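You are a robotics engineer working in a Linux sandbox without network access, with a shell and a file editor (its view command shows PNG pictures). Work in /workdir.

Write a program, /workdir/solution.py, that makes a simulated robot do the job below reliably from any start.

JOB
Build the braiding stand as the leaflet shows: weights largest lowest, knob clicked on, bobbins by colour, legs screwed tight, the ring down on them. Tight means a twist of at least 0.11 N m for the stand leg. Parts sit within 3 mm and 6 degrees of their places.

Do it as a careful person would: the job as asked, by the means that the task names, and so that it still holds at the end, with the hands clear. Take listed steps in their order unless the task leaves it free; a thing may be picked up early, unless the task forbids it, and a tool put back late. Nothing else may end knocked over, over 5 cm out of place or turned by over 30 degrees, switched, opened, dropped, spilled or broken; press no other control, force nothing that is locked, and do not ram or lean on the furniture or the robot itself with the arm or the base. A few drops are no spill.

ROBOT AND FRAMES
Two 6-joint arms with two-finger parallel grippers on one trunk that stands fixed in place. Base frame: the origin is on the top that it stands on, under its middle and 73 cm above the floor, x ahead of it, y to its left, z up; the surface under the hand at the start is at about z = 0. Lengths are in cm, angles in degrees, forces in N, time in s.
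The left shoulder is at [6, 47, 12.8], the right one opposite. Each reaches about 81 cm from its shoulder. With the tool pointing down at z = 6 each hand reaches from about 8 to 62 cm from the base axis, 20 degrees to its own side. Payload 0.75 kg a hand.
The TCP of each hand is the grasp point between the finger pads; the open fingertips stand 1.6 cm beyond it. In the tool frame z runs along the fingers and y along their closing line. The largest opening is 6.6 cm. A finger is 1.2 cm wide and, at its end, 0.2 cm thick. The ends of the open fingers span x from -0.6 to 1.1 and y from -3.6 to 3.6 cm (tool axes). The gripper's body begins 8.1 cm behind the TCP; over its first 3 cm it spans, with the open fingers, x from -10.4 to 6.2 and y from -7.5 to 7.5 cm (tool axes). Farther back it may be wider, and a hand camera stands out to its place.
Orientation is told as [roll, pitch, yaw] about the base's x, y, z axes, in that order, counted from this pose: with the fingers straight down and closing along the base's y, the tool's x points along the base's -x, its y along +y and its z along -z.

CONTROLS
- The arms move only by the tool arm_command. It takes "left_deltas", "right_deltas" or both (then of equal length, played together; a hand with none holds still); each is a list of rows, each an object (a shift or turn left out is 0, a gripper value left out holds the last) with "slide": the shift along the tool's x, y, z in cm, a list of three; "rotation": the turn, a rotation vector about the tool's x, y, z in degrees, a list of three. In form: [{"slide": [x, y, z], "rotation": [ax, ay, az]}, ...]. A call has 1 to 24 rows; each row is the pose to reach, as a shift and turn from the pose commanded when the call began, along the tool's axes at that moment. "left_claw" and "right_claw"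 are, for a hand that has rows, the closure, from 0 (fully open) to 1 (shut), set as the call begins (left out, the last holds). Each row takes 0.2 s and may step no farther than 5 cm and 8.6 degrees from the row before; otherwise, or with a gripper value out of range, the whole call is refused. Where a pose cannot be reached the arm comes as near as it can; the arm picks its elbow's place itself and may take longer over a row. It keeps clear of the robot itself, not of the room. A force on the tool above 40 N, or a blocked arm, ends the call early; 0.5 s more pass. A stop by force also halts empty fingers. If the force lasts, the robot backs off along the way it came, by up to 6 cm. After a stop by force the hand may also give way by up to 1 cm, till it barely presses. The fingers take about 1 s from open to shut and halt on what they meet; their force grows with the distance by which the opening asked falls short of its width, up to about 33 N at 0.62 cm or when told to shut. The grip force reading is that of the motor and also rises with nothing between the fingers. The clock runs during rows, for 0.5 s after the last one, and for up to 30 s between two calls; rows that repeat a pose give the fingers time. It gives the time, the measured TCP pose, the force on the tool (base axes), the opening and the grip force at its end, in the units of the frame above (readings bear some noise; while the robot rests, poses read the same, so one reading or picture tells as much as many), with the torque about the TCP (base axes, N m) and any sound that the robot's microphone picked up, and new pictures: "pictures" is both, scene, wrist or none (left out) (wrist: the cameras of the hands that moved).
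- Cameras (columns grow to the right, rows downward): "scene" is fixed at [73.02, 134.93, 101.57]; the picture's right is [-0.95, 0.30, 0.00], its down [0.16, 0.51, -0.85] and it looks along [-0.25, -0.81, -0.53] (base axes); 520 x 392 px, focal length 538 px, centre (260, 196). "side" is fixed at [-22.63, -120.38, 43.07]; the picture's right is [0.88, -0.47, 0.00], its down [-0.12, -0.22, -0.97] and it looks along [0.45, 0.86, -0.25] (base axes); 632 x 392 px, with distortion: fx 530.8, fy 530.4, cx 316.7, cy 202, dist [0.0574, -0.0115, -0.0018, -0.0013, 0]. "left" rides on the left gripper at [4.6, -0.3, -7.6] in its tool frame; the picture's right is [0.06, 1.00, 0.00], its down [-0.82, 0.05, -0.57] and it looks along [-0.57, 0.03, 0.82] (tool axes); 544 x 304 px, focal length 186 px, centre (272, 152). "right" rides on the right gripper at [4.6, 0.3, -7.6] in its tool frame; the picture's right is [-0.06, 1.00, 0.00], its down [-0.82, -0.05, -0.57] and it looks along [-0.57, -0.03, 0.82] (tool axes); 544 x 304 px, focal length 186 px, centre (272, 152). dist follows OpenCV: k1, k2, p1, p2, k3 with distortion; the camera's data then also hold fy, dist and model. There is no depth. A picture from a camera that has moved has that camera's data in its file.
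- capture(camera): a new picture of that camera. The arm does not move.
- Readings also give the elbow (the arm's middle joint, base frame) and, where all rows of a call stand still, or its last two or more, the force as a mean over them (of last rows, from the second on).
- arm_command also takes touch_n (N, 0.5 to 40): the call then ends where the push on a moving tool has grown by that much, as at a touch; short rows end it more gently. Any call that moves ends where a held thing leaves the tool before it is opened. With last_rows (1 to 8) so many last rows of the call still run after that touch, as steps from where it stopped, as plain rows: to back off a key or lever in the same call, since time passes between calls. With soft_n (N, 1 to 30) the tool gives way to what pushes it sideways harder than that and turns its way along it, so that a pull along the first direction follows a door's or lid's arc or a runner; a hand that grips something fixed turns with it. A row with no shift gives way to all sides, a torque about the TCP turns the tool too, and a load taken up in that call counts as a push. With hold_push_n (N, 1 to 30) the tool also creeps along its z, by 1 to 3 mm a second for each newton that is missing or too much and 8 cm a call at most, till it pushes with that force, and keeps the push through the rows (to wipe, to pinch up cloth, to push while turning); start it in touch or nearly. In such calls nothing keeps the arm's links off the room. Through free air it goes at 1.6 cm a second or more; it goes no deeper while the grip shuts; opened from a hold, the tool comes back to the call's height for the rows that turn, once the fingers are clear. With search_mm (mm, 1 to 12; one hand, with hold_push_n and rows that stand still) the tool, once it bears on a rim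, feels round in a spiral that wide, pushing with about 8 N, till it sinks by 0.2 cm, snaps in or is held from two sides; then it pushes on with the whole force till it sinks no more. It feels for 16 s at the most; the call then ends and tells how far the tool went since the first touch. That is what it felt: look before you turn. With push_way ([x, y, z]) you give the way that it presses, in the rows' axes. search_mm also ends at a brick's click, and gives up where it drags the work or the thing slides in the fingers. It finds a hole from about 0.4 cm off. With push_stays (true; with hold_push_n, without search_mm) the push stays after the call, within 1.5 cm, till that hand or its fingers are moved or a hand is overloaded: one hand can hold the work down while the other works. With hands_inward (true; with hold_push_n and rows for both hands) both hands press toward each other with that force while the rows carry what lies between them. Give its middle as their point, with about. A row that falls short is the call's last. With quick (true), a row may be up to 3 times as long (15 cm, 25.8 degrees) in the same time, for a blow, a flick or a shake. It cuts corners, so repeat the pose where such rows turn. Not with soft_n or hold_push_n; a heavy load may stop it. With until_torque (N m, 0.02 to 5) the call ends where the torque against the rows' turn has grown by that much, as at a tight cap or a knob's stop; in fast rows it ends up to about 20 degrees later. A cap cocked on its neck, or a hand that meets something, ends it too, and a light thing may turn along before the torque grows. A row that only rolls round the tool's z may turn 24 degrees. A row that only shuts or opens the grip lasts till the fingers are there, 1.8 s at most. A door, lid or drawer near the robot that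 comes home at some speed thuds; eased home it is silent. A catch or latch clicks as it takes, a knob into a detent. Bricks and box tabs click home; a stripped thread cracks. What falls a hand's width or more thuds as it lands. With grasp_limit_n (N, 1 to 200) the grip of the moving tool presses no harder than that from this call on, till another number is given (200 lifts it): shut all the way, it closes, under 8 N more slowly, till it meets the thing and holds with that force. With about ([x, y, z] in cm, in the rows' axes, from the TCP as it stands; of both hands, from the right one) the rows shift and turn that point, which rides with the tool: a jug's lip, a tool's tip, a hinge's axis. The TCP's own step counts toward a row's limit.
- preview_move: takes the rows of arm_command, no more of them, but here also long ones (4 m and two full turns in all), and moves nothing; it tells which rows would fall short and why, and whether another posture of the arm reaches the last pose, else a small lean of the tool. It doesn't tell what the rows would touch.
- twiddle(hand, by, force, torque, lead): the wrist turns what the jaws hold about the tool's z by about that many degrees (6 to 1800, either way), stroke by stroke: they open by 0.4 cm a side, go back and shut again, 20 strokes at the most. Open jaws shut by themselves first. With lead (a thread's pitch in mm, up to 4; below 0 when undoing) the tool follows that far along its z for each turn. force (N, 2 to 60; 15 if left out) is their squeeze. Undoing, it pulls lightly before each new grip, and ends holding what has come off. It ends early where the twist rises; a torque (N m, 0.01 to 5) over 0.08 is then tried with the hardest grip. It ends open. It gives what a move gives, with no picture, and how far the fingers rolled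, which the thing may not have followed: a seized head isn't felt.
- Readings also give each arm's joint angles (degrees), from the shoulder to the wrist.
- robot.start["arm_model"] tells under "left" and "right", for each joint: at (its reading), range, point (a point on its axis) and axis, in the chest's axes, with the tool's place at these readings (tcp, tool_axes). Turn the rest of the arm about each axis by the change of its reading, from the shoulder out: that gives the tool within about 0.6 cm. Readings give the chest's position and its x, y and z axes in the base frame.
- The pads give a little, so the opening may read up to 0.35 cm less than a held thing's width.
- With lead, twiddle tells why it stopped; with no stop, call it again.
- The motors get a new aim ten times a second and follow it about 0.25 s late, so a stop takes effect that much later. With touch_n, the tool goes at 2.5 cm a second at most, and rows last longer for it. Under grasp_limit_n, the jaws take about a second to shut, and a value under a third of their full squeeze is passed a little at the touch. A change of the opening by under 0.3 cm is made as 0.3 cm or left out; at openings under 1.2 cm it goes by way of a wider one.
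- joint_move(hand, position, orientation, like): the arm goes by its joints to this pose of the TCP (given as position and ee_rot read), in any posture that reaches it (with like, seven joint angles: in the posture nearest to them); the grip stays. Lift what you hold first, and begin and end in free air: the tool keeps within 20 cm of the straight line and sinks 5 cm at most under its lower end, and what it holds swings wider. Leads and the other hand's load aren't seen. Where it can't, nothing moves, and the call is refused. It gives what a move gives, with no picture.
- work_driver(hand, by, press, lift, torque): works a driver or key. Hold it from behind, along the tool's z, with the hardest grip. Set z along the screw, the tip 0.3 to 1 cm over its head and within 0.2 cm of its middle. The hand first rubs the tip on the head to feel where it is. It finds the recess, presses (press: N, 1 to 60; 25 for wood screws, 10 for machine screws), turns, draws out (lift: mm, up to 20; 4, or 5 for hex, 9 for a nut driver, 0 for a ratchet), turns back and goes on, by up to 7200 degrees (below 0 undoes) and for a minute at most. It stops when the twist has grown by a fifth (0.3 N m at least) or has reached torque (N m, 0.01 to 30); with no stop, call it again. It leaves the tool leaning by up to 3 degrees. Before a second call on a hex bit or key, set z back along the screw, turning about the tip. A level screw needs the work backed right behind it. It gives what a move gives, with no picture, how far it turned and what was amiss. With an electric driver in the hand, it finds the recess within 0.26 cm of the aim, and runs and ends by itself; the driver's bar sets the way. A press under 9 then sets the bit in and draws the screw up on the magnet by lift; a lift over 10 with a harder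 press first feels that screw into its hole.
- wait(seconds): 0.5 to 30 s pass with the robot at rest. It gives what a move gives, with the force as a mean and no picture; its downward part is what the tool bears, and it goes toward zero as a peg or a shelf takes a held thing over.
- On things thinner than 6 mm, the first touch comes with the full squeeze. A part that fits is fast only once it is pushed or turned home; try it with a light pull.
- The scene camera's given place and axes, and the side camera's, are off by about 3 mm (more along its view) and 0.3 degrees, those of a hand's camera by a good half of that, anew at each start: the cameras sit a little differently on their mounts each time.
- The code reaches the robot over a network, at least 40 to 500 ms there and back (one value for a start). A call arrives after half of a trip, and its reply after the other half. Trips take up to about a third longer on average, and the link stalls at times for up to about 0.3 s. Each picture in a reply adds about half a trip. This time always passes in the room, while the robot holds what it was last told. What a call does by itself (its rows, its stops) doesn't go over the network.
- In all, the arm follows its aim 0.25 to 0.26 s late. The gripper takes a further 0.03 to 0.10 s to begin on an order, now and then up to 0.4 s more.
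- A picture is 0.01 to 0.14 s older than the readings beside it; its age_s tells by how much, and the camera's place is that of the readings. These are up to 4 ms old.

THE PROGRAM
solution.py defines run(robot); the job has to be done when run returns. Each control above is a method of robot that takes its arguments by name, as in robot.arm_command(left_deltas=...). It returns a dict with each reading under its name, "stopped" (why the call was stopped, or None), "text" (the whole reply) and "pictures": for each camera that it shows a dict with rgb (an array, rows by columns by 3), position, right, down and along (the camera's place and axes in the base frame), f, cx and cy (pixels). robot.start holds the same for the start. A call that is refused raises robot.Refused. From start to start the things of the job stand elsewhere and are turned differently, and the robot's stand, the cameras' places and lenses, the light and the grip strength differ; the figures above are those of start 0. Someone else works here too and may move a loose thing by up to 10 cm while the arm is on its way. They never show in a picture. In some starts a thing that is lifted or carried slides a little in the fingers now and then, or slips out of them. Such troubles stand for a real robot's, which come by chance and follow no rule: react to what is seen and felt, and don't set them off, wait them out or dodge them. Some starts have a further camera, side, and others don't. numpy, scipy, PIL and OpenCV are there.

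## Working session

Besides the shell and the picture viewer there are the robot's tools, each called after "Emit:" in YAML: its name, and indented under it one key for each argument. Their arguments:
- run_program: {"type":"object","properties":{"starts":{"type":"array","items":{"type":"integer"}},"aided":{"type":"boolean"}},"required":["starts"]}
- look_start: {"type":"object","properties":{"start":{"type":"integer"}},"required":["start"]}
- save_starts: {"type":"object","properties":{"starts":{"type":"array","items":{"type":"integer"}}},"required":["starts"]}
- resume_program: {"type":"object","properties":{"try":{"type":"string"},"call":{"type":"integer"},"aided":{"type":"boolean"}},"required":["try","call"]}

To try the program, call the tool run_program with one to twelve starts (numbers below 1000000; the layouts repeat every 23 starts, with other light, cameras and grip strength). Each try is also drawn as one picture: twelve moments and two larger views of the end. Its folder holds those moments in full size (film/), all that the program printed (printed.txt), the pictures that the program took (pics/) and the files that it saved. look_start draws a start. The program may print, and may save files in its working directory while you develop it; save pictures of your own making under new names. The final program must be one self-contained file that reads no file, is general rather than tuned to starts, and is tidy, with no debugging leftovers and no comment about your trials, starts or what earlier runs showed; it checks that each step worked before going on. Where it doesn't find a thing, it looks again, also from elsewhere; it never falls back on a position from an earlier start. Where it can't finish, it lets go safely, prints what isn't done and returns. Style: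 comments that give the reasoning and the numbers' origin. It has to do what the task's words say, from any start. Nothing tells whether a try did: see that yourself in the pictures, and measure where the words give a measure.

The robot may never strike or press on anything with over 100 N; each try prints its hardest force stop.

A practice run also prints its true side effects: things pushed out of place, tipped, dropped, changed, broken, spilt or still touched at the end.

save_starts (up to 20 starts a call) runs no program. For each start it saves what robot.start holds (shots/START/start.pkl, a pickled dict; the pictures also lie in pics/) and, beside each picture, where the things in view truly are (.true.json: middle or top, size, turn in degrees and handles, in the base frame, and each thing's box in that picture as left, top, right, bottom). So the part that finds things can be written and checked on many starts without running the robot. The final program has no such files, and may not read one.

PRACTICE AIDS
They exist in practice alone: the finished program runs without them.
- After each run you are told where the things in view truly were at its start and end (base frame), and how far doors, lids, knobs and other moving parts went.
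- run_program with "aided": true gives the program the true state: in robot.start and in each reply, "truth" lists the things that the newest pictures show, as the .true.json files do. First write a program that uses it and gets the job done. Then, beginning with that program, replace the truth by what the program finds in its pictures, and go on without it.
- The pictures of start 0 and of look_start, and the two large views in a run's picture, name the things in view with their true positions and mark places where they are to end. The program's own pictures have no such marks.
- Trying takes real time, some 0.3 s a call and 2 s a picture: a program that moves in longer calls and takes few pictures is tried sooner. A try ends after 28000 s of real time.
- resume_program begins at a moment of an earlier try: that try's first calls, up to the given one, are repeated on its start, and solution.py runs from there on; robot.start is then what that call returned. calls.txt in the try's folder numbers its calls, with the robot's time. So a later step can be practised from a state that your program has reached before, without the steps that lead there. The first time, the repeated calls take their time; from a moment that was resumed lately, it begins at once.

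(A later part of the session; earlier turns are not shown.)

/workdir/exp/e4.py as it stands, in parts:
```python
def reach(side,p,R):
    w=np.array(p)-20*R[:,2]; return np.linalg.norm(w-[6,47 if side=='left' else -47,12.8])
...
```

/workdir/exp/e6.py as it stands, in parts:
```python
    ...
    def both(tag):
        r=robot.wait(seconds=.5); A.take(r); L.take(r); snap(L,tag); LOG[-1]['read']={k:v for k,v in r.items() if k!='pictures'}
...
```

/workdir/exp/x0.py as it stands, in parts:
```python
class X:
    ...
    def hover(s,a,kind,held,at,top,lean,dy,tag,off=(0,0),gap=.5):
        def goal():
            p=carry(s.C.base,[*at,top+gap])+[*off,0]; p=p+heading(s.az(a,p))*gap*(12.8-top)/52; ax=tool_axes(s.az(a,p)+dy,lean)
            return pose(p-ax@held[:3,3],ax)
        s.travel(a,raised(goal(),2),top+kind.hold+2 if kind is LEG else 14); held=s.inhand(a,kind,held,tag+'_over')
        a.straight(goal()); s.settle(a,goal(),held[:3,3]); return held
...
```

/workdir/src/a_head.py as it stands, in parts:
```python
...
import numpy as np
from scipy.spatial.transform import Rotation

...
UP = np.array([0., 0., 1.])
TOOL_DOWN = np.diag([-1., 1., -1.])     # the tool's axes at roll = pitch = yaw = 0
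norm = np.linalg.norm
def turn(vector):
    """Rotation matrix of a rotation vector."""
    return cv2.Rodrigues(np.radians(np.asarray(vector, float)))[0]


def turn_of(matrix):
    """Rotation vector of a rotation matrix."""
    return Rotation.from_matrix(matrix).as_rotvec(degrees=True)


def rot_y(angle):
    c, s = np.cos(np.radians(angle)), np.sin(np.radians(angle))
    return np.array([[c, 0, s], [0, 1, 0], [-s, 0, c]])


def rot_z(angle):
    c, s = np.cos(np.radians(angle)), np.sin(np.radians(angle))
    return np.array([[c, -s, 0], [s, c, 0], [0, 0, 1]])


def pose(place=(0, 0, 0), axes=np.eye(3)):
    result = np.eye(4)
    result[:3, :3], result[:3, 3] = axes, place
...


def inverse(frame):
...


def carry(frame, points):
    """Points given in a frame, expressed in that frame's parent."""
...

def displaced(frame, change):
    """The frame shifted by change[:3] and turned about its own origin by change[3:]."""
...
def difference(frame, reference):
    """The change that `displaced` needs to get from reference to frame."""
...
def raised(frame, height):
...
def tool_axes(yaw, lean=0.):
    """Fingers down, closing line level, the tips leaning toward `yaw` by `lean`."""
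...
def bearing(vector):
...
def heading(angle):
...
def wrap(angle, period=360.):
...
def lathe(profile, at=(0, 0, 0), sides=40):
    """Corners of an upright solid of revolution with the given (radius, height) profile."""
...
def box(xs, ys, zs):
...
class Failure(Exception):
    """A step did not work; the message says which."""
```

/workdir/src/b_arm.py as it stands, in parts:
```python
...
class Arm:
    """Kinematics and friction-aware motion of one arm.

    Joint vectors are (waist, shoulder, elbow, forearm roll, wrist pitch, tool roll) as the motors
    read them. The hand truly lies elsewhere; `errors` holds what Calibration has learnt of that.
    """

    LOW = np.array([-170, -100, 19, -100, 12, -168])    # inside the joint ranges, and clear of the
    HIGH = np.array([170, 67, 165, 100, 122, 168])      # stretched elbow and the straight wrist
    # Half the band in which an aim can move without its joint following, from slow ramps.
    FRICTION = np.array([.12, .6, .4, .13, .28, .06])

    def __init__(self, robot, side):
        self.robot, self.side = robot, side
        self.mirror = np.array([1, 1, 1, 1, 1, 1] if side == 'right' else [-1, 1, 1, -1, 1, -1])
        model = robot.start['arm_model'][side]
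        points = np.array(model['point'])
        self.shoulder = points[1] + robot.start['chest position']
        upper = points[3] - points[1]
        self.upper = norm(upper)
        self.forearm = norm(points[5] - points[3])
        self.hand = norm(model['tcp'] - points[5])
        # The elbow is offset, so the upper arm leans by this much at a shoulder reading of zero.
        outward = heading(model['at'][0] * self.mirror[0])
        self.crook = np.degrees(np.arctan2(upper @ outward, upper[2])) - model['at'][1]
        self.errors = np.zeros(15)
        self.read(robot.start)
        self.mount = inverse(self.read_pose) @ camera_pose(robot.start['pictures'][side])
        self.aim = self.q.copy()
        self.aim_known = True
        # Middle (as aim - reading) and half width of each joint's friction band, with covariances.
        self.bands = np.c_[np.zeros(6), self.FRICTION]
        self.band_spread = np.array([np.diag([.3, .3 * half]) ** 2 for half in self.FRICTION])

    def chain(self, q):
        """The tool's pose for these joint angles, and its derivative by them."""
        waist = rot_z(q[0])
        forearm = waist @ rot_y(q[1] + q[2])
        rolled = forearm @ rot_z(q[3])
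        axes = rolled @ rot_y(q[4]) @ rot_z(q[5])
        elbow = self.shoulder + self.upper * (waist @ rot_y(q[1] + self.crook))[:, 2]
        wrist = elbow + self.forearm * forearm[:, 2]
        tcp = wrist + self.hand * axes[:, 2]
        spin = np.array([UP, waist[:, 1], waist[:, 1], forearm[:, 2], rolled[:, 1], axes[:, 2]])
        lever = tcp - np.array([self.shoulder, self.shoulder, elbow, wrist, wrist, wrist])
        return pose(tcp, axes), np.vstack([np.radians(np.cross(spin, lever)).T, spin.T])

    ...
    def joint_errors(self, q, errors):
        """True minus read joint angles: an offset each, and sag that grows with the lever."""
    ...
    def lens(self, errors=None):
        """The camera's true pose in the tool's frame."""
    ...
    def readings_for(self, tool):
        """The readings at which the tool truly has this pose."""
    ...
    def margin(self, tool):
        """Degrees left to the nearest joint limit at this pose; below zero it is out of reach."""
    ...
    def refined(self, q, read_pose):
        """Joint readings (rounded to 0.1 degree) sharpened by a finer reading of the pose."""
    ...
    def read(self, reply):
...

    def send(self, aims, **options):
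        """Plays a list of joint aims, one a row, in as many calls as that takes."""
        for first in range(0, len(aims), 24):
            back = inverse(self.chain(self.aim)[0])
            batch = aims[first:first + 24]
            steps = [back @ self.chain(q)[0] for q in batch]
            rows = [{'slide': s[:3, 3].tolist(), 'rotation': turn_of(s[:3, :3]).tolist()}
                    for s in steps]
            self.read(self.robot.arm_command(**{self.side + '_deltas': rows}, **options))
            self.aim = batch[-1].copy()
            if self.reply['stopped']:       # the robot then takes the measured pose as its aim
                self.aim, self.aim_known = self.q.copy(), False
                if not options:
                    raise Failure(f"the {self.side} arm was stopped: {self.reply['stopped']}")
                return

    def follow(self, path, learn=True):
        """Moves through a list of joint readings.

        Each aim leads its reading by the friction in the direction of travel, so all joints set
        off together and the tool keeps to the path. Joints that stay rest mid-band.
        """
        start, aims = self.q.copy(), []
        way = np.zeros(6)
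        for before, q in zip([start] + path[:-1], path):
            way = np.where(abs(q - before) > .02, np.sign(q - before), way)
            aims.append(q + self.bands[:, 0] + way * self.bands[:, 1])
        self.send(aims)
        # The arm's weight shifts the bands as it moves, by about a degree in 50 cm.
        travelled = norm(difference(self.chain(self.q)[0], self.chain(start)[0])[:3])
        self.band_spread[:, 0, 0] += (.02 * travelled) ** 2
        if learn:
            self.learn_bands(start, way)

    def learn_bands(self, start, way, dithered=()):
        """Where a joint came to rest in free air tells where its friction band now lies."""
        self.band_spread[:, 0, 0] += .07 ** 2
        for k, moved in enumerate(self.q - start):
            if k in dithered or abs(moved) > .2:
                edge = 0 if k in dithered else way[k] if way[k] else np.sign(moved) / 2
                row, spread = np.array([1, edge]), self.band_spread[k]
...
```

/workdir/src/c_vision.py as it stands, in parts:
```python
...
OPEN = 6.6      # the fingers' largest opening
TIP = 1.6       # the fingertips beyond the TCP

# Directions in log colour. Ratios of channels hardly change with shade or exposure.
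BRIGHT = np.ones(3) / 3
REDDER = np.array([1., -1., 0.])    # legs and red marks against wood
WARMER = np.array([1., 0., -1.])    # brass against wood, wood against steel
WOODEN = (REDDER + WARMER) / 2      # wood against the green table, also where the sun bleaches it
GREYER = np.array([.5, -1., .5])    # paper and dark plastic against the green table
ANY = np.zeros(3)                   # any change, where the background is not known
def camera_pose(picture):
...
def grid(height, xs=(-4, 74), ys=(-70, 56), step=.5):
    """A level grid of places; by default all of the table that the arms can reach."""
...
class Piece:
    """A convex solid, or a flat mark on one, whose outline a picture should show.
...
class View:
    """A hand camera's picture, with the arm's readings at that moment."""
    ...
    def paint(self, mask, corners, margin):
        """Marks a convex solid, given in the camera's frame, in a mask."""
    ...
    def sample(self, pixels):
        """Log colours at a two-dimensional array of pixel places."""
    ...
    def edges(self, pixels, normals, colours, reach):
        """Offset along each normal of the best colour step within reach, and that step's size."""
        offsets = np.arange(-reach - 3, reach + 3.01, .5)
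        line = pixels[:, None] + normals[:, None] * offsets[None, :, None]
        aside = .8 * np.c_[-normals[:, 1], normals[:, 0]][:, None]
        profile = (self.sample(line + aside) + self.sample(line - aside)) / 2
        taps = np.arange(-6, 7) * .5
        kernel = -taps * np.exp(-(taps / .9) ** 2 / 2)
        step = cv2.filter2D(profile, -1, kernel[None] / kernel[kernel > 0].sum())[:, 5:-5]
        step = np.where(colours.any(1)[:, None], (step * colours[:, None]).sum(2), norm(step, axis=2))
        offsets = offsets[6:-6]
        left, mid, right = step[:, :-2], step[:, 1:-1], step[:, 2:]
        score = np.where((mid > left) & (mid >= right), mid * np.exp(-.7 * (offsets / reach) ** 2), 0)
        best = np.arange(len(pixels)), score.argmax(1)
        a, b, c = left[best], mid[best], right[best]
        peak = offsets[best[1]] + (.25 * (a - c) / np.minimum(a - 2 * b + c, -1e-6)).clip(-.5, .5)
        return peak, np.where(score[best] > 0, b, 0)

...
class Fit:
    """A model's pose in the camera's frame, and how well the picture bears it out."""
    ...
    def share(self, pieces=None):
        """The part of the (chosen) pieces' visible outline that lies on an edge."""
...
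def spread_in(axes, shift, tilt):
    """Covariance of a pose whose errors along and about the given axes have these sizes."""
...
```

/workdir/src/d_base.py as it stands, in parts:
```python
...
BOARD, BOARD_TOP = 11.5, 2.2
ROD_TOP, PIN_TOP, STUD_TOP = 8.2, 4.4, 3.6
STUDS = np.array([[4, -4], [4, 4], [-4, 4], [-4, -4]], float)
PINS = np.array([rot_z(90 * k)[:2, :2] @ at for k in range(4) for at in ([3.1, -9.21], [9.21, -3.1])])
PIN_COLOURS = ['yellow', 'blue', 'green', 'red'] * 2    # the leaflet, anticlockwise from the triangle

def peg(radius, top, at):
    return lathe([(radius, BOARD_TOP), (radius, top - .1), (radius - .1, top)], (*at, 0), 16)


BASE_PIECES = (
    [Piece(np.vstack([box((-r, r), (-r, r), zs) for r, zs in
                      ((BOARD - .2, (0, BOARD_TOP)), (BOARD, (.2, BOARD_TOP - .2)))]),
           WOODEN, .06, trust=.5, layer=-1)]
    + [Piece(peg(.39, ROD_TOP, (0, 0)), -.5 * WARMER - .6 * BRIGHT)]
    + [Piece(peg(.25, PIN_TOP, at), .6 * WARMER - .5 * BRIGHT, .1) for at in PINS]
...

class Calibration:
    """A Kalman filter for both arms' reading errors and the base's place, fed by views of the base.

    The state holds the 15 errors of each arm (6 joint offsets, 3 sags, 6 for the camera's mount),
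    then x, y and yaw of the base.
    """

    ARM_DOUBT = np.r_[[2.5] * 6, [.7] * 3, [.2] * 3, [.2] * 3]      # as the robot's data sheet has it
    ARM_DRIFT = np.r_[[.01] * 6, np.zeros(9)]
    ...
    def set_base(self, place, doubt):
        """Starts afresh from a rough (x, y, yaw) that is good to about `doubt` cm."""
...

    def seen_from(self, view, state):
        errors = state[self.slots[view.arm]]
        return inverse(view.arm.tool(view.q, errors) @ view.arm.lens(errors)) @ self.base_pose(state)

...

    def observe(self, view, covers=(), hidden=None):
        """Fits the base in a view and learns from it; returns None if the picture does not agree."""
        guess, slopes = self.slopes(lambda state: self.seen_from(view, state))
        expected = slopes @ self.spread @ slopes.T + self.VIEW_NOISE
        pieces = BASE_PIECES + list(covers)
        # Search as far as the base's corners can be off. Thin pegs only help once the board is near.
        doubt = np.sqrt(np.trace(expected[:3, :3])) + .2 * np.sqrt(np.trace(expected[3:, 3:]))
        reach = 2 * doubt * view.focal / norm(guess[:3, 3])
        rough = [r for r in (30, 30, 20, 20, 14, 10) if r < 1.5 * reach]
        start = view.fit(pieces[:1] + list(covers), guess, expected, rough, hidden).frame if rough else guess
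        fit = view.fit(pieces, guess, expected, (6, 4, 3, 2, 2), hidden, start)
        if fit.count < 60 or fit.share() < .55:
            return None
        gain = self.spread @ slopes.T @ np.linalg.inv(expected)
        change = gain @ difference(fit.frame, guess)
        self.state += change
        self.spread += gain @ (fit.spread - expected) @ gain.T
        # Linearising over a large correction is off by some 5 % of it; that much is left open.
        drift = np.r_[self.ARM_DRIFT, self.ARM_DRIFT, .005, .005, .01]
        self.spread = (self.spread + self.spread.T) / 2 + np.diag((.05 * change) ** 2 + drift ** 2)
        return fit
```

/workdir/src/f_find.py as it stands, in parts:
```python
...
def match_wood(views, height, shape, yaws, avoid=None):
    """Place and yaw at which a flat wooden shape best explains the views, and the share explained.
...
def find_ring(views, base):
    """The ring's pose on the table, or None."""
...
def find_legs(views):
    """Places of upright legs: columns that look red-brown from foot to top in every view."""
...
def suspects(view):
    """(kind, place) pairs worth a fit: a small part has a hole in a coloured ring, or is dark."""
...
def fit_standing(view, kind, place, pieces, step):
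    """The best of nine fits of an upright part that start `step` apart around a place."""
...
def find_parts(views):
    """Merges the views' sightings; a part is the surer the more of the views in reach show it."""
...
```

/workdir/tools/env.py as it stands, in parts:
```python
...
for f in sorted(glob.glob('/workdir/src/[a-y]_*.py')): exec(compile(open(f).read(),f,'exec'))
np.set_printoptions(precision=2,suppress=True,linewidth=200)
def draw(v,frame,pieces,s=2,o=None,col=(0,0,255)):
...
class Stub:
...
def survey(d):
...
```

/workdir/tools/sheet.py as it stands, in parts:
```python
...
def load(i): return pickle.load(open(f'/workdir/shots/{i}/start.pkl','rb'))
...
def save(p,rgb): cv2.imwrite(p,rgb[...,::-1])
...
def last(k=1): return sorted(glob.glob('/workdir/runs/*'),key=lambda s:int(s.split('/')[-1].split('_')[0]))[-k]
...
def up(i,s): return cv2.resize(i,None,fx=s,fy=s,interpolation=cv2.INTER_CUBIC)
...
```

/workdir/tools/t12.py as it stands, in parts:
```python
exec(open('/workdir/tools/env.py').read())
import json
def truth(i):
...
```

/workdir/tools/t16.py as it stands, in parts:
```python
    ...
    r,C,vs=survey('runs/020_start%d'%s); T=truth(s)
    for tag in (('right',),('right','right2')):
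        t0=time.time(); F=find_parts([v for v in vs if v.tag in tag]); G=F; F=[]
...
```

```bash
cd /workdir && cat > tools/t21.py <<'E'
exec(open('/workdir/tools/t12.py').read().split("if __name__")[0])
for s in (3,5,10,14,16,18,19,21):
    r,C,vs=survey('runs/020_start%d'%s); T=truth(s); b=[t for t in T if 'base' in t['name']][0]
    C=Calibration(list(C.slots)); C.set_base([*b['centre'][:2],b['yaw']],1.); o=[]; res=[]
    for v in vs:
        if v.tag=='cal':
            g=C.seen_from(v,C.state); f=C.observe(v); o.append('%.0f'%(100*f.share()) if f else '--')
            if f: res.append((v,f))
    print(s,' '.join(o),'res mm',np.array([10*norm(difference(f.frame,C.seen_from(v,C.state))[:3]) for v,f in res]).round(1))
E
python3 tools/t21.py; python3 - <<'E'
s=open('/workdir/src/c_vision.py').read()
s=s.replace('''        profile = (self.sample(line + aside) + self.sample(line - aside)) / 2
''','''        # A lens blurs light, not its logarithm: only in linear light does an edge stay in its place.
        light = np.exp(GAMMA * (self.sample(line + aside) + self.sample(line - aside)) / 2)
        profile = light / light.mean(1, keepdims=True) / GAMMA
''').replace("TIP = 1.6       # the fingertips beyond the TCP\n","TIP = 1.6       # the fingertips beyond the TCP\nGAMMA = 2.2     # of the pictures' encoding\n")
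open('/workdir/src/c_vision.py','w').write(s)
E
python3 tools/t21.py; sed -i "s/(('right',),('right','right2'))/(('right','right2'),)/" tools/t16.py; python3 tools/t16.py
```

```text
3 95 96 96 94 93 94 95 96 93 95 res mm [0.9 0.2 0.3 0.1 0.2 0.7 0.6 0.5 0.4 0.7]
5 97 97 96 94 92 94 95 97 95 89 res mm [0.6 0.3 0.1 0.2 0.2 1.1 0.2 0.1 0.1 0.1]
10 94 93 94 91 98 97 98 95 97 97 res mm [0.8 0.1 0.2 0.2 0.1 0.6 0.3 0.2 0.2 0.1]
14 94 94 96 94 92 98 97 96 96 93 res mm [0.8 0.4 0.2 0.1 0.2 0.6 0.3 0.2 0.2 0.1]
16 97 96 96 95 92 93 92 93 92 93 res mm [0.2 0.1 0.2 0.1 0.2 1.3 0.5 0.6 0.4 0.7]
18 94 96 94 92 94 95 91 88 91 94 res mm [1.  0.5 0.3 0.2 0.2 1.1 0.5 0.4 0.3 0.6]
19 95 94 96 92 96 93 92 94 95 92 res mm [0.9 0.2 0.1 0.2 0.2 1.6 1.  0.2 0.3 0.1]
21 88 94 79 87 82 93 93 94 93 94 res mm [0.8 0.3 0.3 0.1 0.3 0.8 0.2 0.2 0.2 0.2]
3 95 93 90 91 86 96 93 91 88 93 res mm [1.  0.7 0.3 0.4 0.2 0.3 0.6 0.5 0.5 0.7]
5 96 94 89 92 86 94 94 94 91 86 res mm [0.8 0.4 0.2 0.1 0.3 1.2 0.4 0.1 0.2 0.1]
10 96 90 92 89 91 90 97 95 91 91 res mm [0.4 0.2 0.2 0.1 0.1 0.9 0.3 0.4 0.2 0. ]
14 95 90 95 92 84 98 97 94 88 88 res mm [0.3 0.3 0.2 0.3 0.2 0.9 0.3 0.2 0.1 0.3]
16 96 92 93 93 85 94 93 91 89 93 res mm [0.6 0.3 0.1 0.3 0.2 1.  0.5 0.5 0.4 0.6]
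18 94 91 89 90 89 97 92 87 87 91 res mm [0.7 0.7 0.2 0.3 0.1 0.6 0.7 0.3 0.3 0.4]
19 96 91 94 88 86 93 91 95 90 79 res mm [0.9 0.2 0.3 0.4 0.3 1.3 0.3 0.3 0.3 0.3]
21 88 94 75 83 76 94 90 89 85 84 res mm [0.5 0.3 0.2 0.1 0.2 0.6 0.4 0.1 0.  0.1]
3 2 6s min 0.78 bbggrryy [knob 33,-52 0.47 ] [knob 73,-26 0.46 ] [yellow b 38,-12 0.38 ] [yellow b 21,18 0.37 ] 12 []
5 2 5s min 0.83 bbggrryy [yellow b 28,-16 0.44 ] [yellow b 60,-18 0.44 ] [yellow b 40,-11 0.33 ] [yellow b 46,-21 0.31 ] 7 []
10 2 5s min 0.81 bbggrryy [yellow b 24,-11 0.46 ] [yellow b 38,-13 0.45 ] [yellow b 18,15 0.44 ] [yellow b 35,-30 0.33 ] 7 []
14 2 6s min 0.84 bbggrryy [yellow b 25,-15 0.43 ] [knob 34,-43 0.41 ] [smallest 24,-43 0.41 ] [red bobb 30,-61 0.35 ] 13 []
16 2 6s min 0.65 bbggrryy [yellow b 40,-20 0.50 ] [yellow b 54,8 0.46 ] [knob 16,-62 0.40 ] [knob 33,-59 0.38 ] 13 []
18 2 7s min 0.78 bbggrryy [yellow b 45,-11 0.51 braiding ] [largest  74,-13 0.44 ] [largest  60,13 0.42 ] [yellow b 54,7 0.41 ] 14 []
19 2 6s min 0.80 bbggrryy [yellow b 45,-24 0.64 ] [yellow b 53,8 0.46 ] [yellow b 52,12 0.37 ] [yellow b 38,-28 0.36 braiding ] 10 []
21 2 8s min 0.84 bbggrryy [largest  69,-4 0.56 ] [yellow b 69,4 0.53 ] [knob 34,-52 0.48 ] [knob 9,-63 0.47 ] 28 []
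```

```bash
cd /workdir
cat > tools/t22.py <<'E'
exec(open('/workdir/tools/t12.py').read().split("if __name__")[0])
ims=[]
for i in (5,3,10,28):
    p=load(i)['pictures']['scene']; o=up(p['rgb'],2); B=inverse(camera_pose(p))
    def px(q): c=carry(B,q); return tuple(((c[:2]/c[2]*p['f']+[p['cx'],p['cy']])*2).astype(int))
    for x,z,col in ((68,0,(255,0,0)),(68,10,(0,0,255)),(68,20,(0,160,0)),(51,0,(255,0,255))): cv2.line(o,px([x,-40,z]),px([x,30,z]),col,1)
    for z in range(0,50,10): cv2.circle(o,px([0,0,z]),3,(255,0,0),-1)
    ims.append(o[:,:900])
save('view/a.png',tile(ims,2))
E
python3 tools/t22.py
```

```text
(no output)
```

View /workdir/view/a.png

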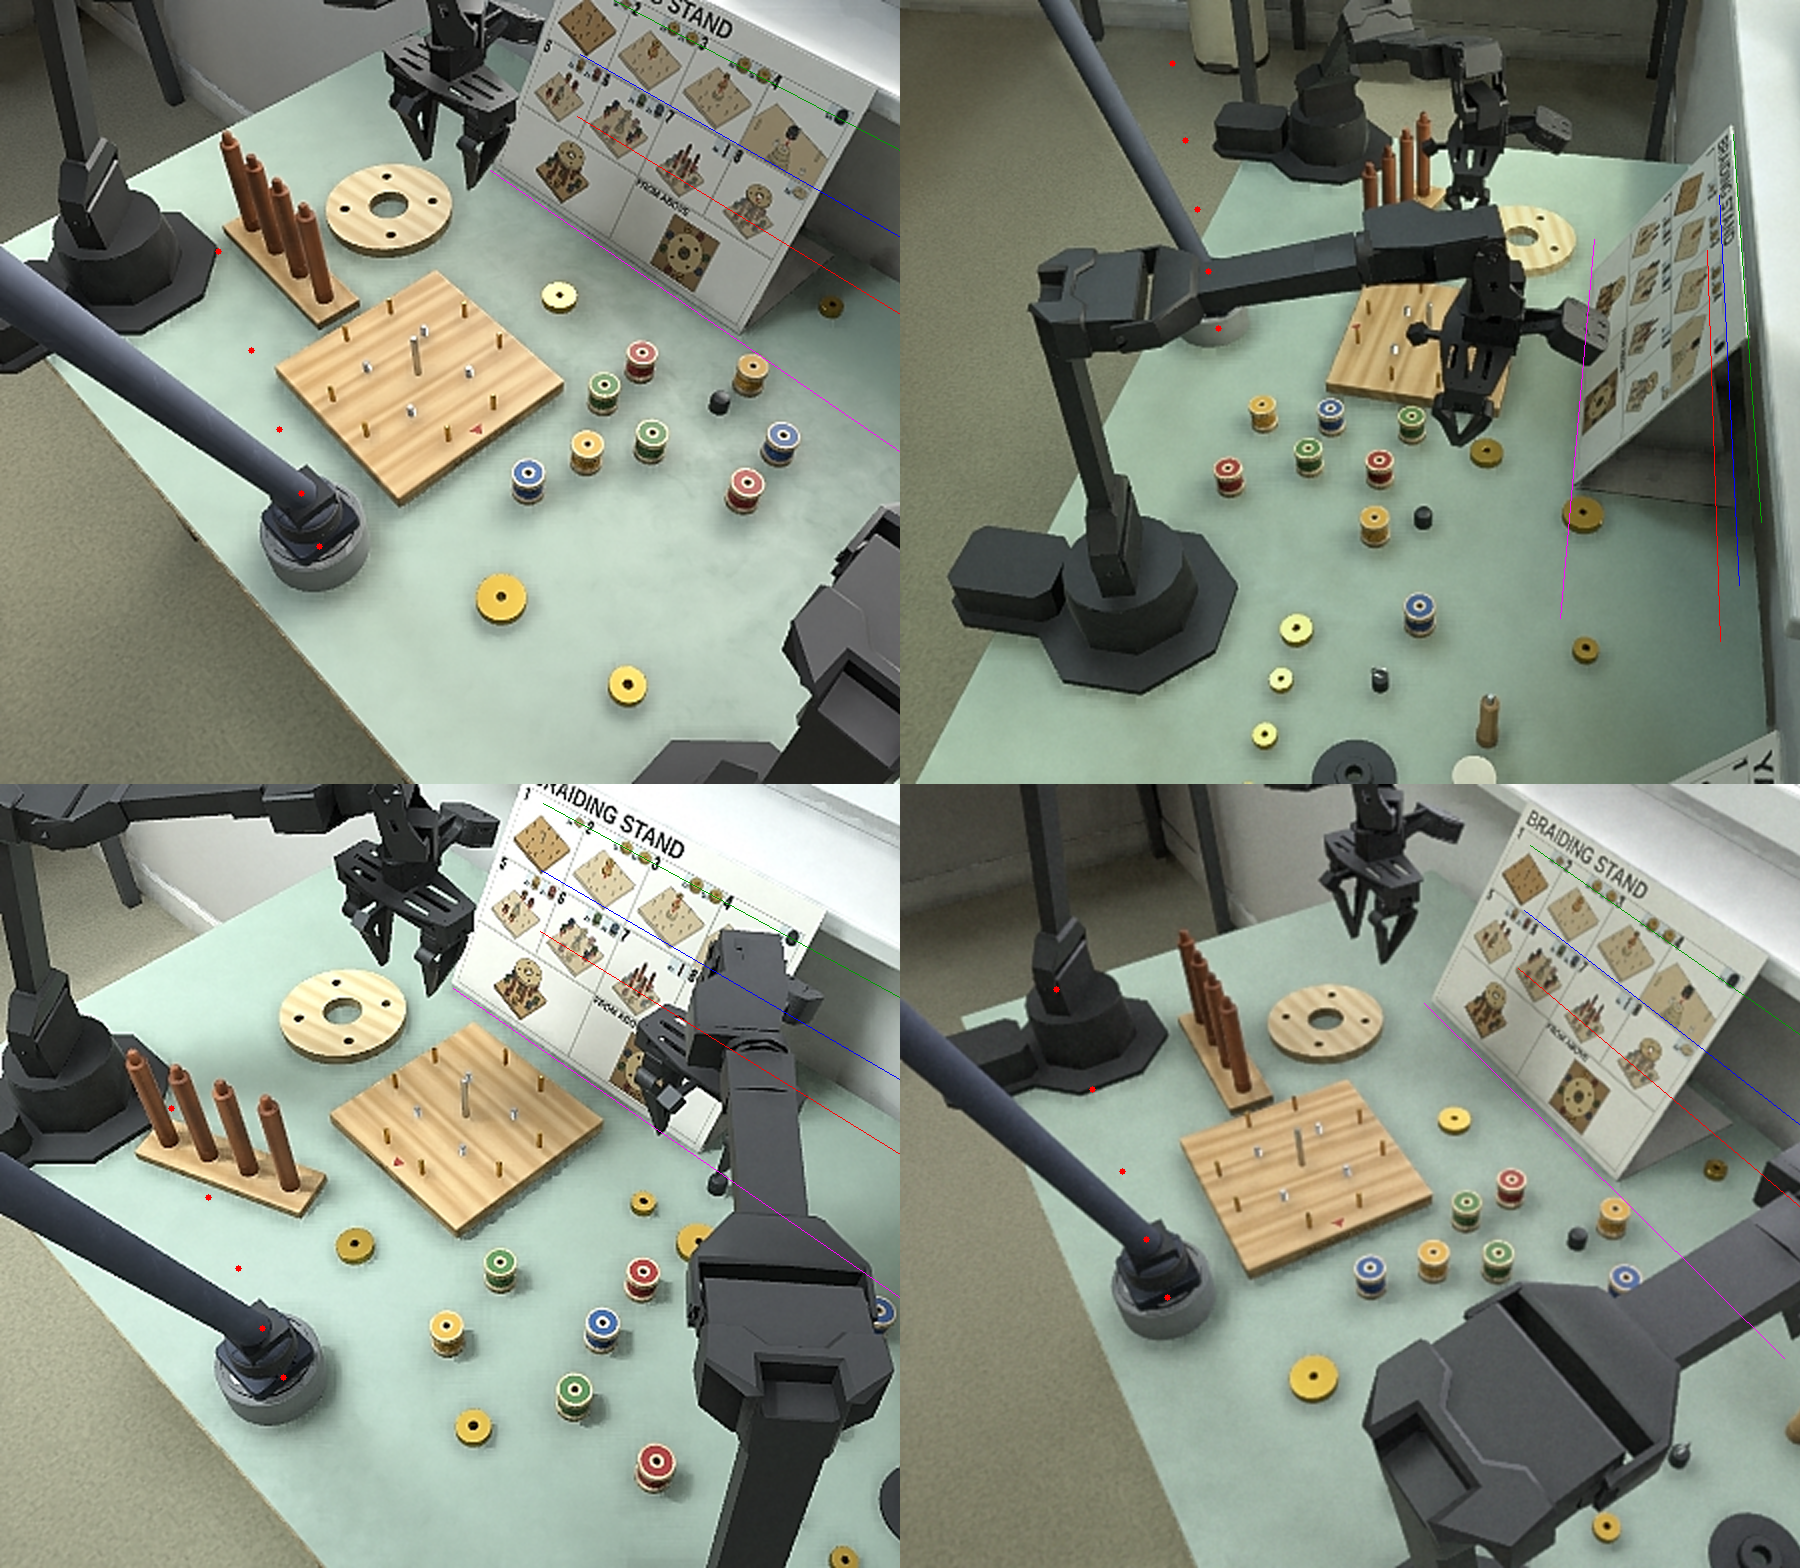

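```bash
cd /workdir && python3 - <<'E'
s=open('src/b_arm.py').read()
s=s.replace("FRICTION = np.array([.12, .6, .4, .13, .28, .06])","FRICTION = np.array([.14, .75, .42, .17, .28, .08])")
a=s.index("        # Middle (as aim - reading)"); b=s.index("    def chain")
s=s[:a]+'''        self.middle = np.zeros(6)           # of each joint's friction band, as aim minus reading
        self.middle_doubt = np.full(6, .3)  # its variance
        self.heard = ''
        self.load = self.held = None        # the kind of part in the fingers, and its pose in the tool

'''+s[b:]
a=s.index("    def send(")
s=s[:a]+'''    def send(self, aims, **options):
        """Plays a list of joint aims in as many rows and calls as that takes."""
        rows = []
        for before, aim in zip([self.aim] + aims, aims):
            # A row may step 5 cm and 8.6 degrees, or 24 degrees if it only rolls.
            step = difference(self.chain(aim)[0], self.chain(before)[0])
            most = 20 if np.array_equal(aim[:5], before[:5]) else 8
            rows += list(np.linspace(before, aim, 2 + int(max(norm(step[:3]) / 4.5, norm(step[3:]) / most)))[1:])
        while rows:
            # Rotation vectors are ambiguous at half a turn, so a call stays under that.
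            count = max(1, sum(abs(row[5] - self.aim[5]) < 170 for row in rows[:24]))
            batch, rows = rows[:count], rows[count:]
            back = inverse(self.chain(self.aim)[0])
            steps = [back @ self.chain(q)[0] for q in batch]
            deltas = [{'slide': s[:3, 3].tolist(), 'rotation': turn_of(s[:3, :3]).tolist()} for s in steps]
            self.read(self.robot.arm_command(**{self.side + '_deltas': deltas}, **options))
            self.heard += str(self.reply.get('heard') or '')
            self.aim = batch[-1].copy()
            if self.reply['stopped']:       # the robot then takes the measured pose as its aim
                self.aim, self.aim_known = self.q.copy(), False
                if 'until_torque' in options:
                    return
                raise Failure(f"the {self.side} arm was stopped: {self.reply['stopped']}")

    def follow(self, path, free=True):
        """Moves through a list of joint readings; `free` says that nothing is in touch.

        Each aim leads its reading by the friction in the direction of travel, so all joints set
        off together and the tool keeps to the path. Joints that stay rest mid-band.
        """
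        start, aims = self.q.copy(), []
        way = np.zeros(6)
        for before, q in zip([start] + path[:-1], path):
            way = np.where(abs(q - before) > .02, np.sign(q - before), way)
            aims.append(q + self.middle + way * self.FRICTION)
        self.send(aims)
        # The arm's weight shifts the bands as it moves, by about a degree in 50 cm.
        self.middle_doubt += (.02 * norm(self.chain(self.q)[0][:3, 3] - self.chain(start)[0][:3, 3])) ** 2
        if free:
            self.learn_bands(way, abs(self.q - start) > .2)

    def learn_bands(self, way, moved):
        """Where a joint came to rest in free air tells where its friction band now lies."""
        self.middle_doubt += .07 ** 2
        gain = moved * self.middle_doubt / (self.middle_doubt + .15 ** 2)
        self.middle += gain * (self.aim - self.q - way * self.FRICTION - self.middle)
        self.middle_doubt *= 1 - gain

    def relax(self):
        """Takes the push off whatever the tool touches."""
        self.send([self.q + self.middle] * 2)

    def renew_aim(self):
        """After a stop the robot's aim is known only roughly; joint_move gives it an exact one."""
        if not self.aim_known:
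            self.aim = self.q + self.middle
            at = self.chain(self.aim)[0]
            angles = Rotation.from_matrix(at[:3, :3] @ TOOL_DOWN).as_euler('xyz', degrees=True)
            self.read(self.robot.joint_move(hand=self.side, position=at[:3, 3].tolist(),
                                            orientation=angles.tolist(),
                                            like=self.reply[self.side + '_joint angles']))
            self.aim_known = True

    def tour(self, stops, pace=3.5, free=True):
        """Moves through joint readings at up to `pace` cm a row, easing in and out."""
        fine = np.vstack([np.linspace(a, b, 6, endpoint=False) for a, b in zip([self.q] + stops, stops)]
                         + stops[-1:])
        poses = [self.chain(q)[0] for q in fine]
        steps = np.array([difference(b, a) for a, b in zip(poses, poses[1:])])
        rows = np.maximum(norm(steps[:, :3], axis=1) / pace, norm(steps[:, 3:], axis=1) / 7.5)
        rows = np.r_[0, np.cumsum(rows + 1e-6)]
        count = int(rows[-1] * np.pi / 2) + 1       # the easing's peak speed is pi / 2 of its mean
        times = rows[-1] * (1 - np.cos(np.pi * np.arange(1, count + 1) / count)) / 2
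        self.follow(list(np.array([np.interp(times, rows, joint) for joint in fine.T]).T), free)

    def straight(self, goal, pace=2., free=True):
        start = self.tool()
        change = difference(goal, start)
        self.tour([self.readings_for(displaced(start, change * t)) for t in (.25, .5, .75, 1)], pace, free)

    def slopes_at(self, point):
        """Where a point of the tool is, and how it and the tool's yaw change with each joint."""
        tool, jacobian = self.tool(), self.chain(self.q + self.joint_errors(self.q, self.errors))[1]
        swing = np.radians(np.cross(jacobian[3:].T, tool[:3, :3] @ point)).T
        return carry(tool, point), np.vstack([jacobian[:3] + swing, jacobian[5]])

    def nudge(self, rise, free=False):
        """Raises or lowers the tool by the shoulder alone: the other joints stick, so it cannot stray."""
        change = rise / self.chain(self.q)[1][2, 1]
        way, start, aim = np.sign(change), self.q[1], self.aim.copy()
        edge = self.q[1] + self.middle[1] + way * self.FRICTION[1]
        aim[1] = way * max(way * edge, way * aim[1]) + change
        self.send(list(np.linspace(self.aim, aim, 3 + int(abs(aim[1] - self.aim[1]) / .4))[1:]))
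        if free and abs(self.q[1] - start) > .2:
            self.learn_bands(way, np.eye(6)[1])

    def dither(self, change):
        """Shakes the wrist's three joints to rest at changed readings.

        From rest these joints stick and then jump by half a degree. A dying shake lands within
        0.15 degrees instead, and mid-band, where they stay put while the shoulder moves.
        """
        wrist = np.array([0, 0, 0, 1, 1, .5])
        middle = self.q + np.r_[0, 0, 0, change] + self.middle
        self.send([middle + wrist * swing for swing in (1.2, 1.2, -.9, -.9, .6, .6, -.35, -.35, 0)])
        self.learn_bands(0, wrist > 0)

    def poise(self, goal, point, gap, slack):
        """Hovers `gap` over a goal, so that a nudge down lands a point of the tool within `slack`."""
        target, shaken, coarse = carry(goal, point), False, 0
        for turn_number in range(20):
            here, slopes = self.slopes_at(point)
            over = here[2] - target[2]
            miss = (target - here + slopes[:3, 1] / slopes[2, 1] * over)[:2]
            log('   poise %.2f %.2f' % (norm(miss), over))  #D
            if norm(miss) > .4 + .1 * coarse:
                self.follow([self.readings_for(goal) + np.eye(6)[1] * gap / slopes[2, 1]])
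                shaken, coarse = False, coarse + 1
            elif abs(over - gap) > .25:
                self.nudge(gap - over, free=True)
            elif norm(miss) > slack * (1 + turn_number / 15) or not shaken:
                yaw = difference(goal, self.tool())[5]
                self.dither(np.linalg.solve(slopes[[0, 1, 3], 3:], [*miss, yaw]).clip(-4, 4))
                shaken = True
            else:
                return

    def sink(self, point, height):
        """Nudges down till a point of the tool is under a height or bears on something.

        Two nudges without headway press with about 10 N; a part slides in the fingers at 20 N.
        """
        level, stalls = self.slopes_at(point)[0][2], 0
        while level > height and stalls < 2:
            self.nudge(-.3)
            before, level = level, self.slopes_at(point)[0][2]
            stalls = stalls + 1 if before - level < .1 else 0
            log('   sink %.2f F %.0f' % (level, self.force[2]))  #D
        return level <= height

    def grip(self, width):
        """Opens or shuts to a width; zero squeezes with the full force."""
        width = min(width, OPEN)
        if abs(self.width - width) > .15 or width == 0:
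            rows = 3 + int(abs(self.width - width) * .8)
            self.send([self.aim] * rows, **{self.side + '_claw': 1 - width / OPEN})

    def look(self):
        picture = self.robot.capture(camera=self.side)['pictures'][self.side]
        self.q = self.refined(self.q, camera_pose(picture) @ inverse(self.mount))
        return View(picture, self)


'''
open('src/b_arm.py','w').write(s)

s=open('src/d_base.py').read()
a=s.index("def peg("); b=s.index("class Calibration")
s=s[:a]+'''def peg(radius, top, at, bottom=BOARD_TOP):
    return lathe([(radius, bottom), (radius, top - .1), (radius - .1, top)], (*at, 0), 16)


def base_pieces(seated=()):
    """The base's outlines; the parts that are seated on it, as (kind, place), hide some of them."""
    def covered(at):
        return max([place[2] + kind.height for kind, place in seated
                    if norm(place[:2] - at) < 1 and kind is not RING], default=BOARD_TOP)

    board = np.vstack([box((-r, r), (-r, r), zs)
                       for r, zs in ((BOARD - .2, (0, BOARD_TOP)), (BOARD, (.2, BOARD_TOP - .2)))])
    pegs = ([(.39, ROD_TOP, (0, 0), -.5 * WARMER - .6 * BRIGHT)]
            + [(.25, PIN_TOP, at, .6 * WARMER - .5 * BRIGHT) for at in PINS]
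            + [(.37, STUD_TOP, at, -WARMER) for at in STUDS])
    return ([Piece(board, WOODEN, .06, trust=.5, layer=-1)]
            + [Piece(lathe([(kind.radius + .1, 0), (kind.radius + .1, kind.height)], place))
               for kind, place in seated]
            + [Piece(peg(radius, top, at, covered(at)), colour)
               for radius, top, at, colour in pegs if covered(at) < top - .5])


'''+s[b:]
s=s.replace('''    def seen_from(''','''    def loosen(self, doubt):
        """The base stands loose: a touch may have shifted it by about this much."""
        self.spread[30:, 30:] += np.diag([doubt, doubt, 4 * doubt]) ** 2

    def seen_from(''')
s=s.replace('''    def observe(self, view, covers=(), hidden=None):
        """Fits the base in a view and learns from it; returns None if the picture does not agree."""''','''    def observe(self, view, pieces, hidden=None, start=None):
        """Fits the base in a view and learns from it; returns None if the picture does not agree."""''')
s=s.replace("        pieces = BASE_PIECES + list(covers)\n","")
s=s.replace('''        rough = [r for r in (30, 30, 20, 20, 14, 10) if r < 1.5 * reach]
        start = view.fit(pieces[:1] + list(covers), guess, expected, rough, hidden).frame if rough else guess
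''','''        rough = [r for r in (20, 14, 10) if r < 1.5 * reach]
        if rough:
            board = pieces[:1] + [piece for piece in pieces if piece.colour is None]
            start = view.fit(board, guess, expected, rough, hidden, start).frame
''')
s=s.replace("        if fit.count < 60 or","        log('  base %.2f %d' % (fit.share(), fit.count), difference(fit.frame, guess))  #D\n        if fit.count < 60 or")
open('src/d_base.py','w').write(s)
E
cat > src/e_parts.py <<'E'
# ---------------------------------------------------------------- the loose parts

class Kind:
    """A sort of part: its looks and the ways to hold it. Its origin is the middle of its underside."""

    def __init__(self, name, radius, height, pieces, grasps, width=None):
        self.name, self.radius, self.height, self.pieces = name, radius, height, pieces
        self.plain = [piece for piece in pieces if not piece.fine]      # what shows from afar
        self.grasps = grasps                    # poses of the tool in the part's frame
        self.width = width or 2 * radius        # between the fingers
        self.opening = min(OPEN, self.width + 1.6)
        levels = np.linspace(0, height, 2 + int(height / 3))
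        self.points = lathe([(radius, z) for z in levels], sides=8 + int(3 * radius))


def grasp(lean, height, depth, aside=0.):
    """The tool's pose that pinches a part at this height, `depth` beyond the TCP."""
    axes = tool_axes(0, lean)
    return pose((0, aside, height) - depth * axes[:, 2], axes)


# Leaning the hand, with the part upright, adds up to 9 cm of reach.
LEANS = (0, 8, 15, 22, 28)


def low_grasps(height, depth, aside=0., leans=LEANS):
    """Grasps near the table; they rise with the lean so that the tips' corners stay 0.25 cm up."""
    return [grasp(lean, height + .006 * lean, depth, aside) for lean in leans]


def disc(radius, bottom, top, bevel=.06, sides=40):
    return lathe([(radius - bevel, bottom), (radius, bottom + bevel), (radius, top - bevel),
                  (radius - bevel, top)], sides=sides)


def mark(radius, height, colour, least, at=(0, 0), trust=1., fine=False):
    return Piece(lathe([(radius, height)], (*at, 0)), colour, least, trust, 1, fine)


def weight(name, diameter):
    pieces = [Piece(disc(diameter / 2, 0, 1.2), ANY, .1), mark(diameter / 2 - .04, 1.2, ANY, .1, trust=.3),
              mark(.475, 1.2, -BRIGHT, .1)]
    return Kind(name + ' weight', diameter / 2, 1.2, pieces, low_grasps(.8, 1.1))


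def bobbin(name, label):
    pieces = [Piece(disc(1.7, 2.78, 3.6), ANY, .1), Piece(disc(1.5, .9, 2.78)), Piece(disc(1.7, 0, .7), ANY, .1),
              mark(1.66, 3.6, ANY, .1, trust=.3), mark(1.43, 3.6, label, .1, fine=True),
              mark(.68, 3.6, -label, .1, fine=True), mark(.34, 3.6, -BRIGHT, .15)]
    return Kind(name + ' bobbin', 1.7, 3.6, pieces, [grasp(lean, 3., 0) for lean in LEANS])


WEIGHTS = [weight('largest', 4.8), weight('large', 4.1), weight('small', 3.4), weight('smallest', 2.7)]
KNOB = Kind('knob', 1.1, 2.2, [Piece(lathe([(1.1, 0), (1.1, 1.6), (.95, 2), (.6, 2.2)]), 2 * GREYER - BRIGHT)],
            low_grasps(1.1, .9))
BOBBINS = {colour: bobbin(colour, label) for colour, label in
           dict(yellow=WARMER, red=REDDER, green=-REDDER, blue=-WARMER).items()}

RACK_TOP, LEG_SHOULDER = 1.4, 13.
# The more the hand leans the lower it holds a leg, or else the foot would leave the picture.
LEG = Kind('leg', 1.1, 14.5, [Piece(disc(1.1, 0, LEG_SHOULDER, .03), REDDER - .3 * BRIGHT),
                              Piece(lathe([(.58, LEG_SHOULDER), (.58, 14.2), (.4, 14.5)]), ANY),
                              Piece(lathe([(1.08, LEG_SHOULDER)]), ANY, trust=.3), mark(.4, 14.5, ANY, .08)],
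           [grasp(lean, 11 - lean / 16, 0) for lean in (0, 8, 15, 20, 24)])

# The ring is too wide for the fingers: they take it by its wall, one of them in the bore.
RING_RIM, RING_BORE = 8.05, 2.5
RING_HOLES = [2, 3, 4, 5]       # among its pieces
RING = Kind('ring', RING_RIM, 1.6,
            [Piece(disc(RING_RIM, 0, 1.6, sides=96), WOODEN, .04, layer=-1), mark(RING_BORE, 1.6, ANY, .06)]
            + [mark(.65, 1.6, -BRIGHT, .1, at, 2.) for at in STUDS],
            [tool for side in (-1, 1) for tool in low_grasps(.9, 1., side * (RING_RIM + RING_BORE) / 2, LEANS[:4])],
            RING_RIM - RING_BORE)


E
cat >> src/f_find.py <<'E'
def find_clutter(views, known):
    """Upright cylinders (x, y, radius, top) for all else that hides the table in every view.

    A column is taken to be solid up to the height at which some view sees bare table through it.
    """
    def sight(height):
        seen, bare = False, False
        for view in views:
            in_view = view.colours(grid(height, step=1.))[1]
            pixels = view.pixels(carry(inverse(view.camera), grid(height, step=1.))).clip(-9, 9999)
            shows_table = cv2.remap(view.bare.astype(np.uint8), pixels.astype(np.float32), None, cv2.INTER_NEAREST)
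            seen, bare = seen | in_view, bare | in_view & (shows_table > 0)
        return seen, bare

    places = grid(0, step=1.)[..., :2]
    seen, table = sight(0)
    solid = seen & ~table & (cdist(places.reshape(-1, 2), known[:, :2]) > known[:, 2] + 2).all(1).reshape(seen.shape)
    solid = cv2.morphologyEx(solid.astype(np.uint8), cv2.MORPH_OPEN, np.ones((2, 2), np.uint8)) > 0
    tops, column = np.zeros(solid.shape), solid.copy()
    for height in range(2, 32, 2):
        tops[column] = height
        seen, bare = sight(height)
        column &= ~bare
    # The leaflet hides all behind it, but leans back: it rises by less than 2 cm for each cm.
    _, labels, stats, _ = cv2.connectedComponentsWithStats(solid.astype(np.uint8))
    x = places[..., 0]
    behind = x - np.maximum.accumulate(np.where(table, x, -np.inf), axis=0)
    tops = np.where(stats[labels, cv2.CC_STAT_AREA] > 150, np.minimum(tops, 2 * behind), tops)
    cells = solid & (np.indices(solid.shape).sum(0) % 2 == 0)
    # The wall rises where the table ends, and its sill stands out by some 3 cm.
    end = np.percentile(x[table], 99.5)
    wall = [(end + 8, y, 10, 60) for y in range(-70, 60, 4)]
    return np.vstack([np.c_[places[cells], np.ones(cells.sum()), tops[cells]], wall])


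E
sed -i 's/^from scipy.spatial.transform import Rotation/from scipy.spatial.distance import cdist\n&/' src/a_head.py
cat > src/g_plan.py <<'E'
# ---------------------------------------------------------------- keeping clear and in reach

# Obstacles are upright cylinders (x, y, radius, top). These are the robot's own post and feet.
ROBOT = [(0, 0, 5.5, 11), (-6, 0, 5, 99)] + [(6, y, r, top) for y in (-47, 47) for r, top in ((10.5, 3), (6.5, 18))]
FINGERTIPS = np.array([0, 0, TIP])
YAWS = np.arange(0, 360, 15)


def hand_points(width):
    """Points on the hand's outside in the tool's frame, from its data sheet and its own pictures."""
    finger = []
    for z in np.linspace(TIP, -7, 9):
        root = min(1, (TIP - z) / 5.9)
        finger.append(box(np.array([-1, 0, 1]) * (.6 + 2.2 * root), width / 2 + np.array([0, .2 + 2.4 * root]), (z,)))
    finger = np.vstack(finger)
    rail = box((-2.2, 2.2), np.linspace(-7.5, 7.5, 11), (-7.5,))
    camera = box((4.2, 6.2), (-1, 1), (-7.6,))
    housing = box((-11, -9, -7, -5), (-2.3, 0, 2.3), (-8.3, -12.5))
    return np.vstack([finger, finger * [1, -1, 1], rail, camera, housing, lathe([(3.5, -13), (3.5, -20)], sides=8)])


def crowding(tool, points, obstacles):
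    """A cost that begins 2 cm from an obstacle and grows steeply under 0.5 cm."""
    at = carry(tool, points)
    near = obstacles[(norm(obstacles[:, :2] - tool[:2, 3], axis=1) < obstacles[:, 2] + 20)
                     & (obstacles[:, 3] > at[:, 2].min() - 2)]
    gaps = np.maximum(cdist(at[:, :2], near[:, :2]) - near[:, 2], at[:, 2:] - near[:, 3]).min(0)
    costs = .5 * np.maximum(2 - gaps, 0) ** 2 + 30 * np.maximum(.5 - gaps, 0)
    return np.sort(costs)[-3:].sum()


def strain(arm, tool):
    """A cost for postures that work badly: a stretched elbow or a straight wrist magnify all errors."""
    if arm.margin(tool) < 2:
        return np.inf
    q = arm.readings_for(tool)
    return (max(0, 55 - q[2]) / 12) ** 2 + (max(0, 30 - q[4]) / 10) ** 2 + (q[5] / 170) ** 2


def stance_costs(arm, kind, hold, frame, rise, obstacles):
    """For each of YAWS, the cost of holding a part at a frame so turned, and of hovering over it."""
    points, costs = hand_points(kind.opening), []
    for yaw in YAWS:
        tool = frame @ pose(axes=rot_z(yaw)) @ hold
        cost = max(strain(arm, raised(tool, rise)), strain(arm, tool))
        costs.append(cost + crowding(tool, points, obstacles) if cost < np.inf else cost)
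    return np.array(costs)


class Move:
    """A way to carry a part: the arm, its grasp, and the part's frames at both ends as it is held."""

    def __init__(self, cost, arm, hold, source, target):
        self.cost, self.arm, self.hold, self.source, self.target = cost, arm, hold, source, target


def best_move(arms, kind, source, target, rise, obstacles):
    """The cheapest Move between two frames; `rise` is how far over the target the part must hover."""
    best = Move(np.inf, None, None, None, None)
    # Round parts may be turned at will; the ring's holes only line up at each quarter turn.
    allowed = (YAWS[:, None] - YAWS) % 90 == 0 if kind is RING else True
    for arm in arms:
        for hold in kind.grasps:
            leaning = (np.degrees(np.arccos(min(1, -hold[2, 2]))) / 14) ** 2
            if leaning > best.cost:
                continue
            taking = stance_costs(arm, kind, hold, source, 3, obstacles)
            if taking.min() + leaning > best.cost:
                continue
            giving = stance_costs(arm, kind, hold, target, rise, obstacles)
            costs = np.where(allowed, taking[:, None] + giving + leaning, np.inf)
            i, k = np.unravel_index(costs.argmin(), costs.shape)
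            if costs[i, k] < best.cost:
                best = Move(costs[i, k], arm, hold, source @ pose(axes=rot_z(YAWS[i])),
                            target @ pose(axes=rot_z(YAWS[k])))
    return best


def within_reach(arm, tool, pivot):
    """Tilts a pose toward the shoulder, about a point of the tool, till the arm can reach it."""
    foot = carry(tool, pivot)
    tilt = pose(foot, turn(-1.5 * np.cross(UP, heading(bearing(foot - arm.shoulder))))) @ pose(-foot)
    for _ in range(35):
        q = arm.readings_for(tool)
        if q[2] > 27 and q[4] < 118:
            break
        tool = tilt @ tool
    return tool


def find_route(arm, goal, obstacles, lift):
    """Joint readings that lead up by at least `lift`, across and down to a goal, clear of obstacles."""
    points, pivot = hand_points(arm.width), FINGERTIPS
    if arm.load:
        points, pivot = np.vstack([points, carry(arm.held, arm.load.points)]), arm.held[:3, 3]

    def cost(q):
        return crowding(arm.tool(q), points, obstacles) + 100 * ((q < arm.LOW - 3) | (q > arm.HIGH + 3)).any()

    def column(tool):
        stops = [arm.readings_for(within_reach(arm, raised(tool, height), pivot)) for height in heights]
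        return stops, np.cumsum([cost(q) for q in stops]) + .1 * heights

    heights = np.arange(0, 25, 2.)
    (up, up_costs), (down, down_costs) = column(arm.tool()), column(goal)
    pairs = [(i, k) for i in (0, 1, 2, 3, 5, 7, 9, 12) for k in (0, 1, 2, 3, 5, 7, 9, 12) if heights[i] >= lift]
    least, route = np.inf, None
    for i, k in sorted(pairs, key=lambda pair: up_costs[pair[0]] + down_costs[pair[1]]):
        a, b = up[i], down[k]
        # Straight across in joint space, or with the waist turning first or last.
        for detour, bends in ((0, [a, b]), (1, [a, np.r_[b[0], a[1:]], b]), (1, [a, np.r_[a[0], b[1:]], b])):
            total = up_costs[i] + down_costs[k] + detour
            for first, second in zip(bends, bends[1:]):
                step = difference(arm.chain(second)[0], arm.chain(first)[0])
                count = 3 + int(norm(step[:3]) / 1.5 + abs(second - first)[5] / 10)
                for q in np.linspace(first, second, count)[1:-1]:
                    total += cost(q) if total < least else 0
            if total < least:
                least, route = total, up[1:i + 1] + bends[1:-1] + down[k::-1]
    log('  route %.1f' % least, len(route))  #D
    return route


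def gaze(arm, target, distance, yaw):
    """A pose that shows a place in the middle of the strip which the fingers leave free."""
    for lean in range(0, 50, 5):
        axes = tool_axes(yaw, lean)
        tool = pose(target - distance * axes @ rot_y(-9) @ UP - axes @ arm.lens()[:3, 3], axes)
        if arm.margin(tool) > 5:
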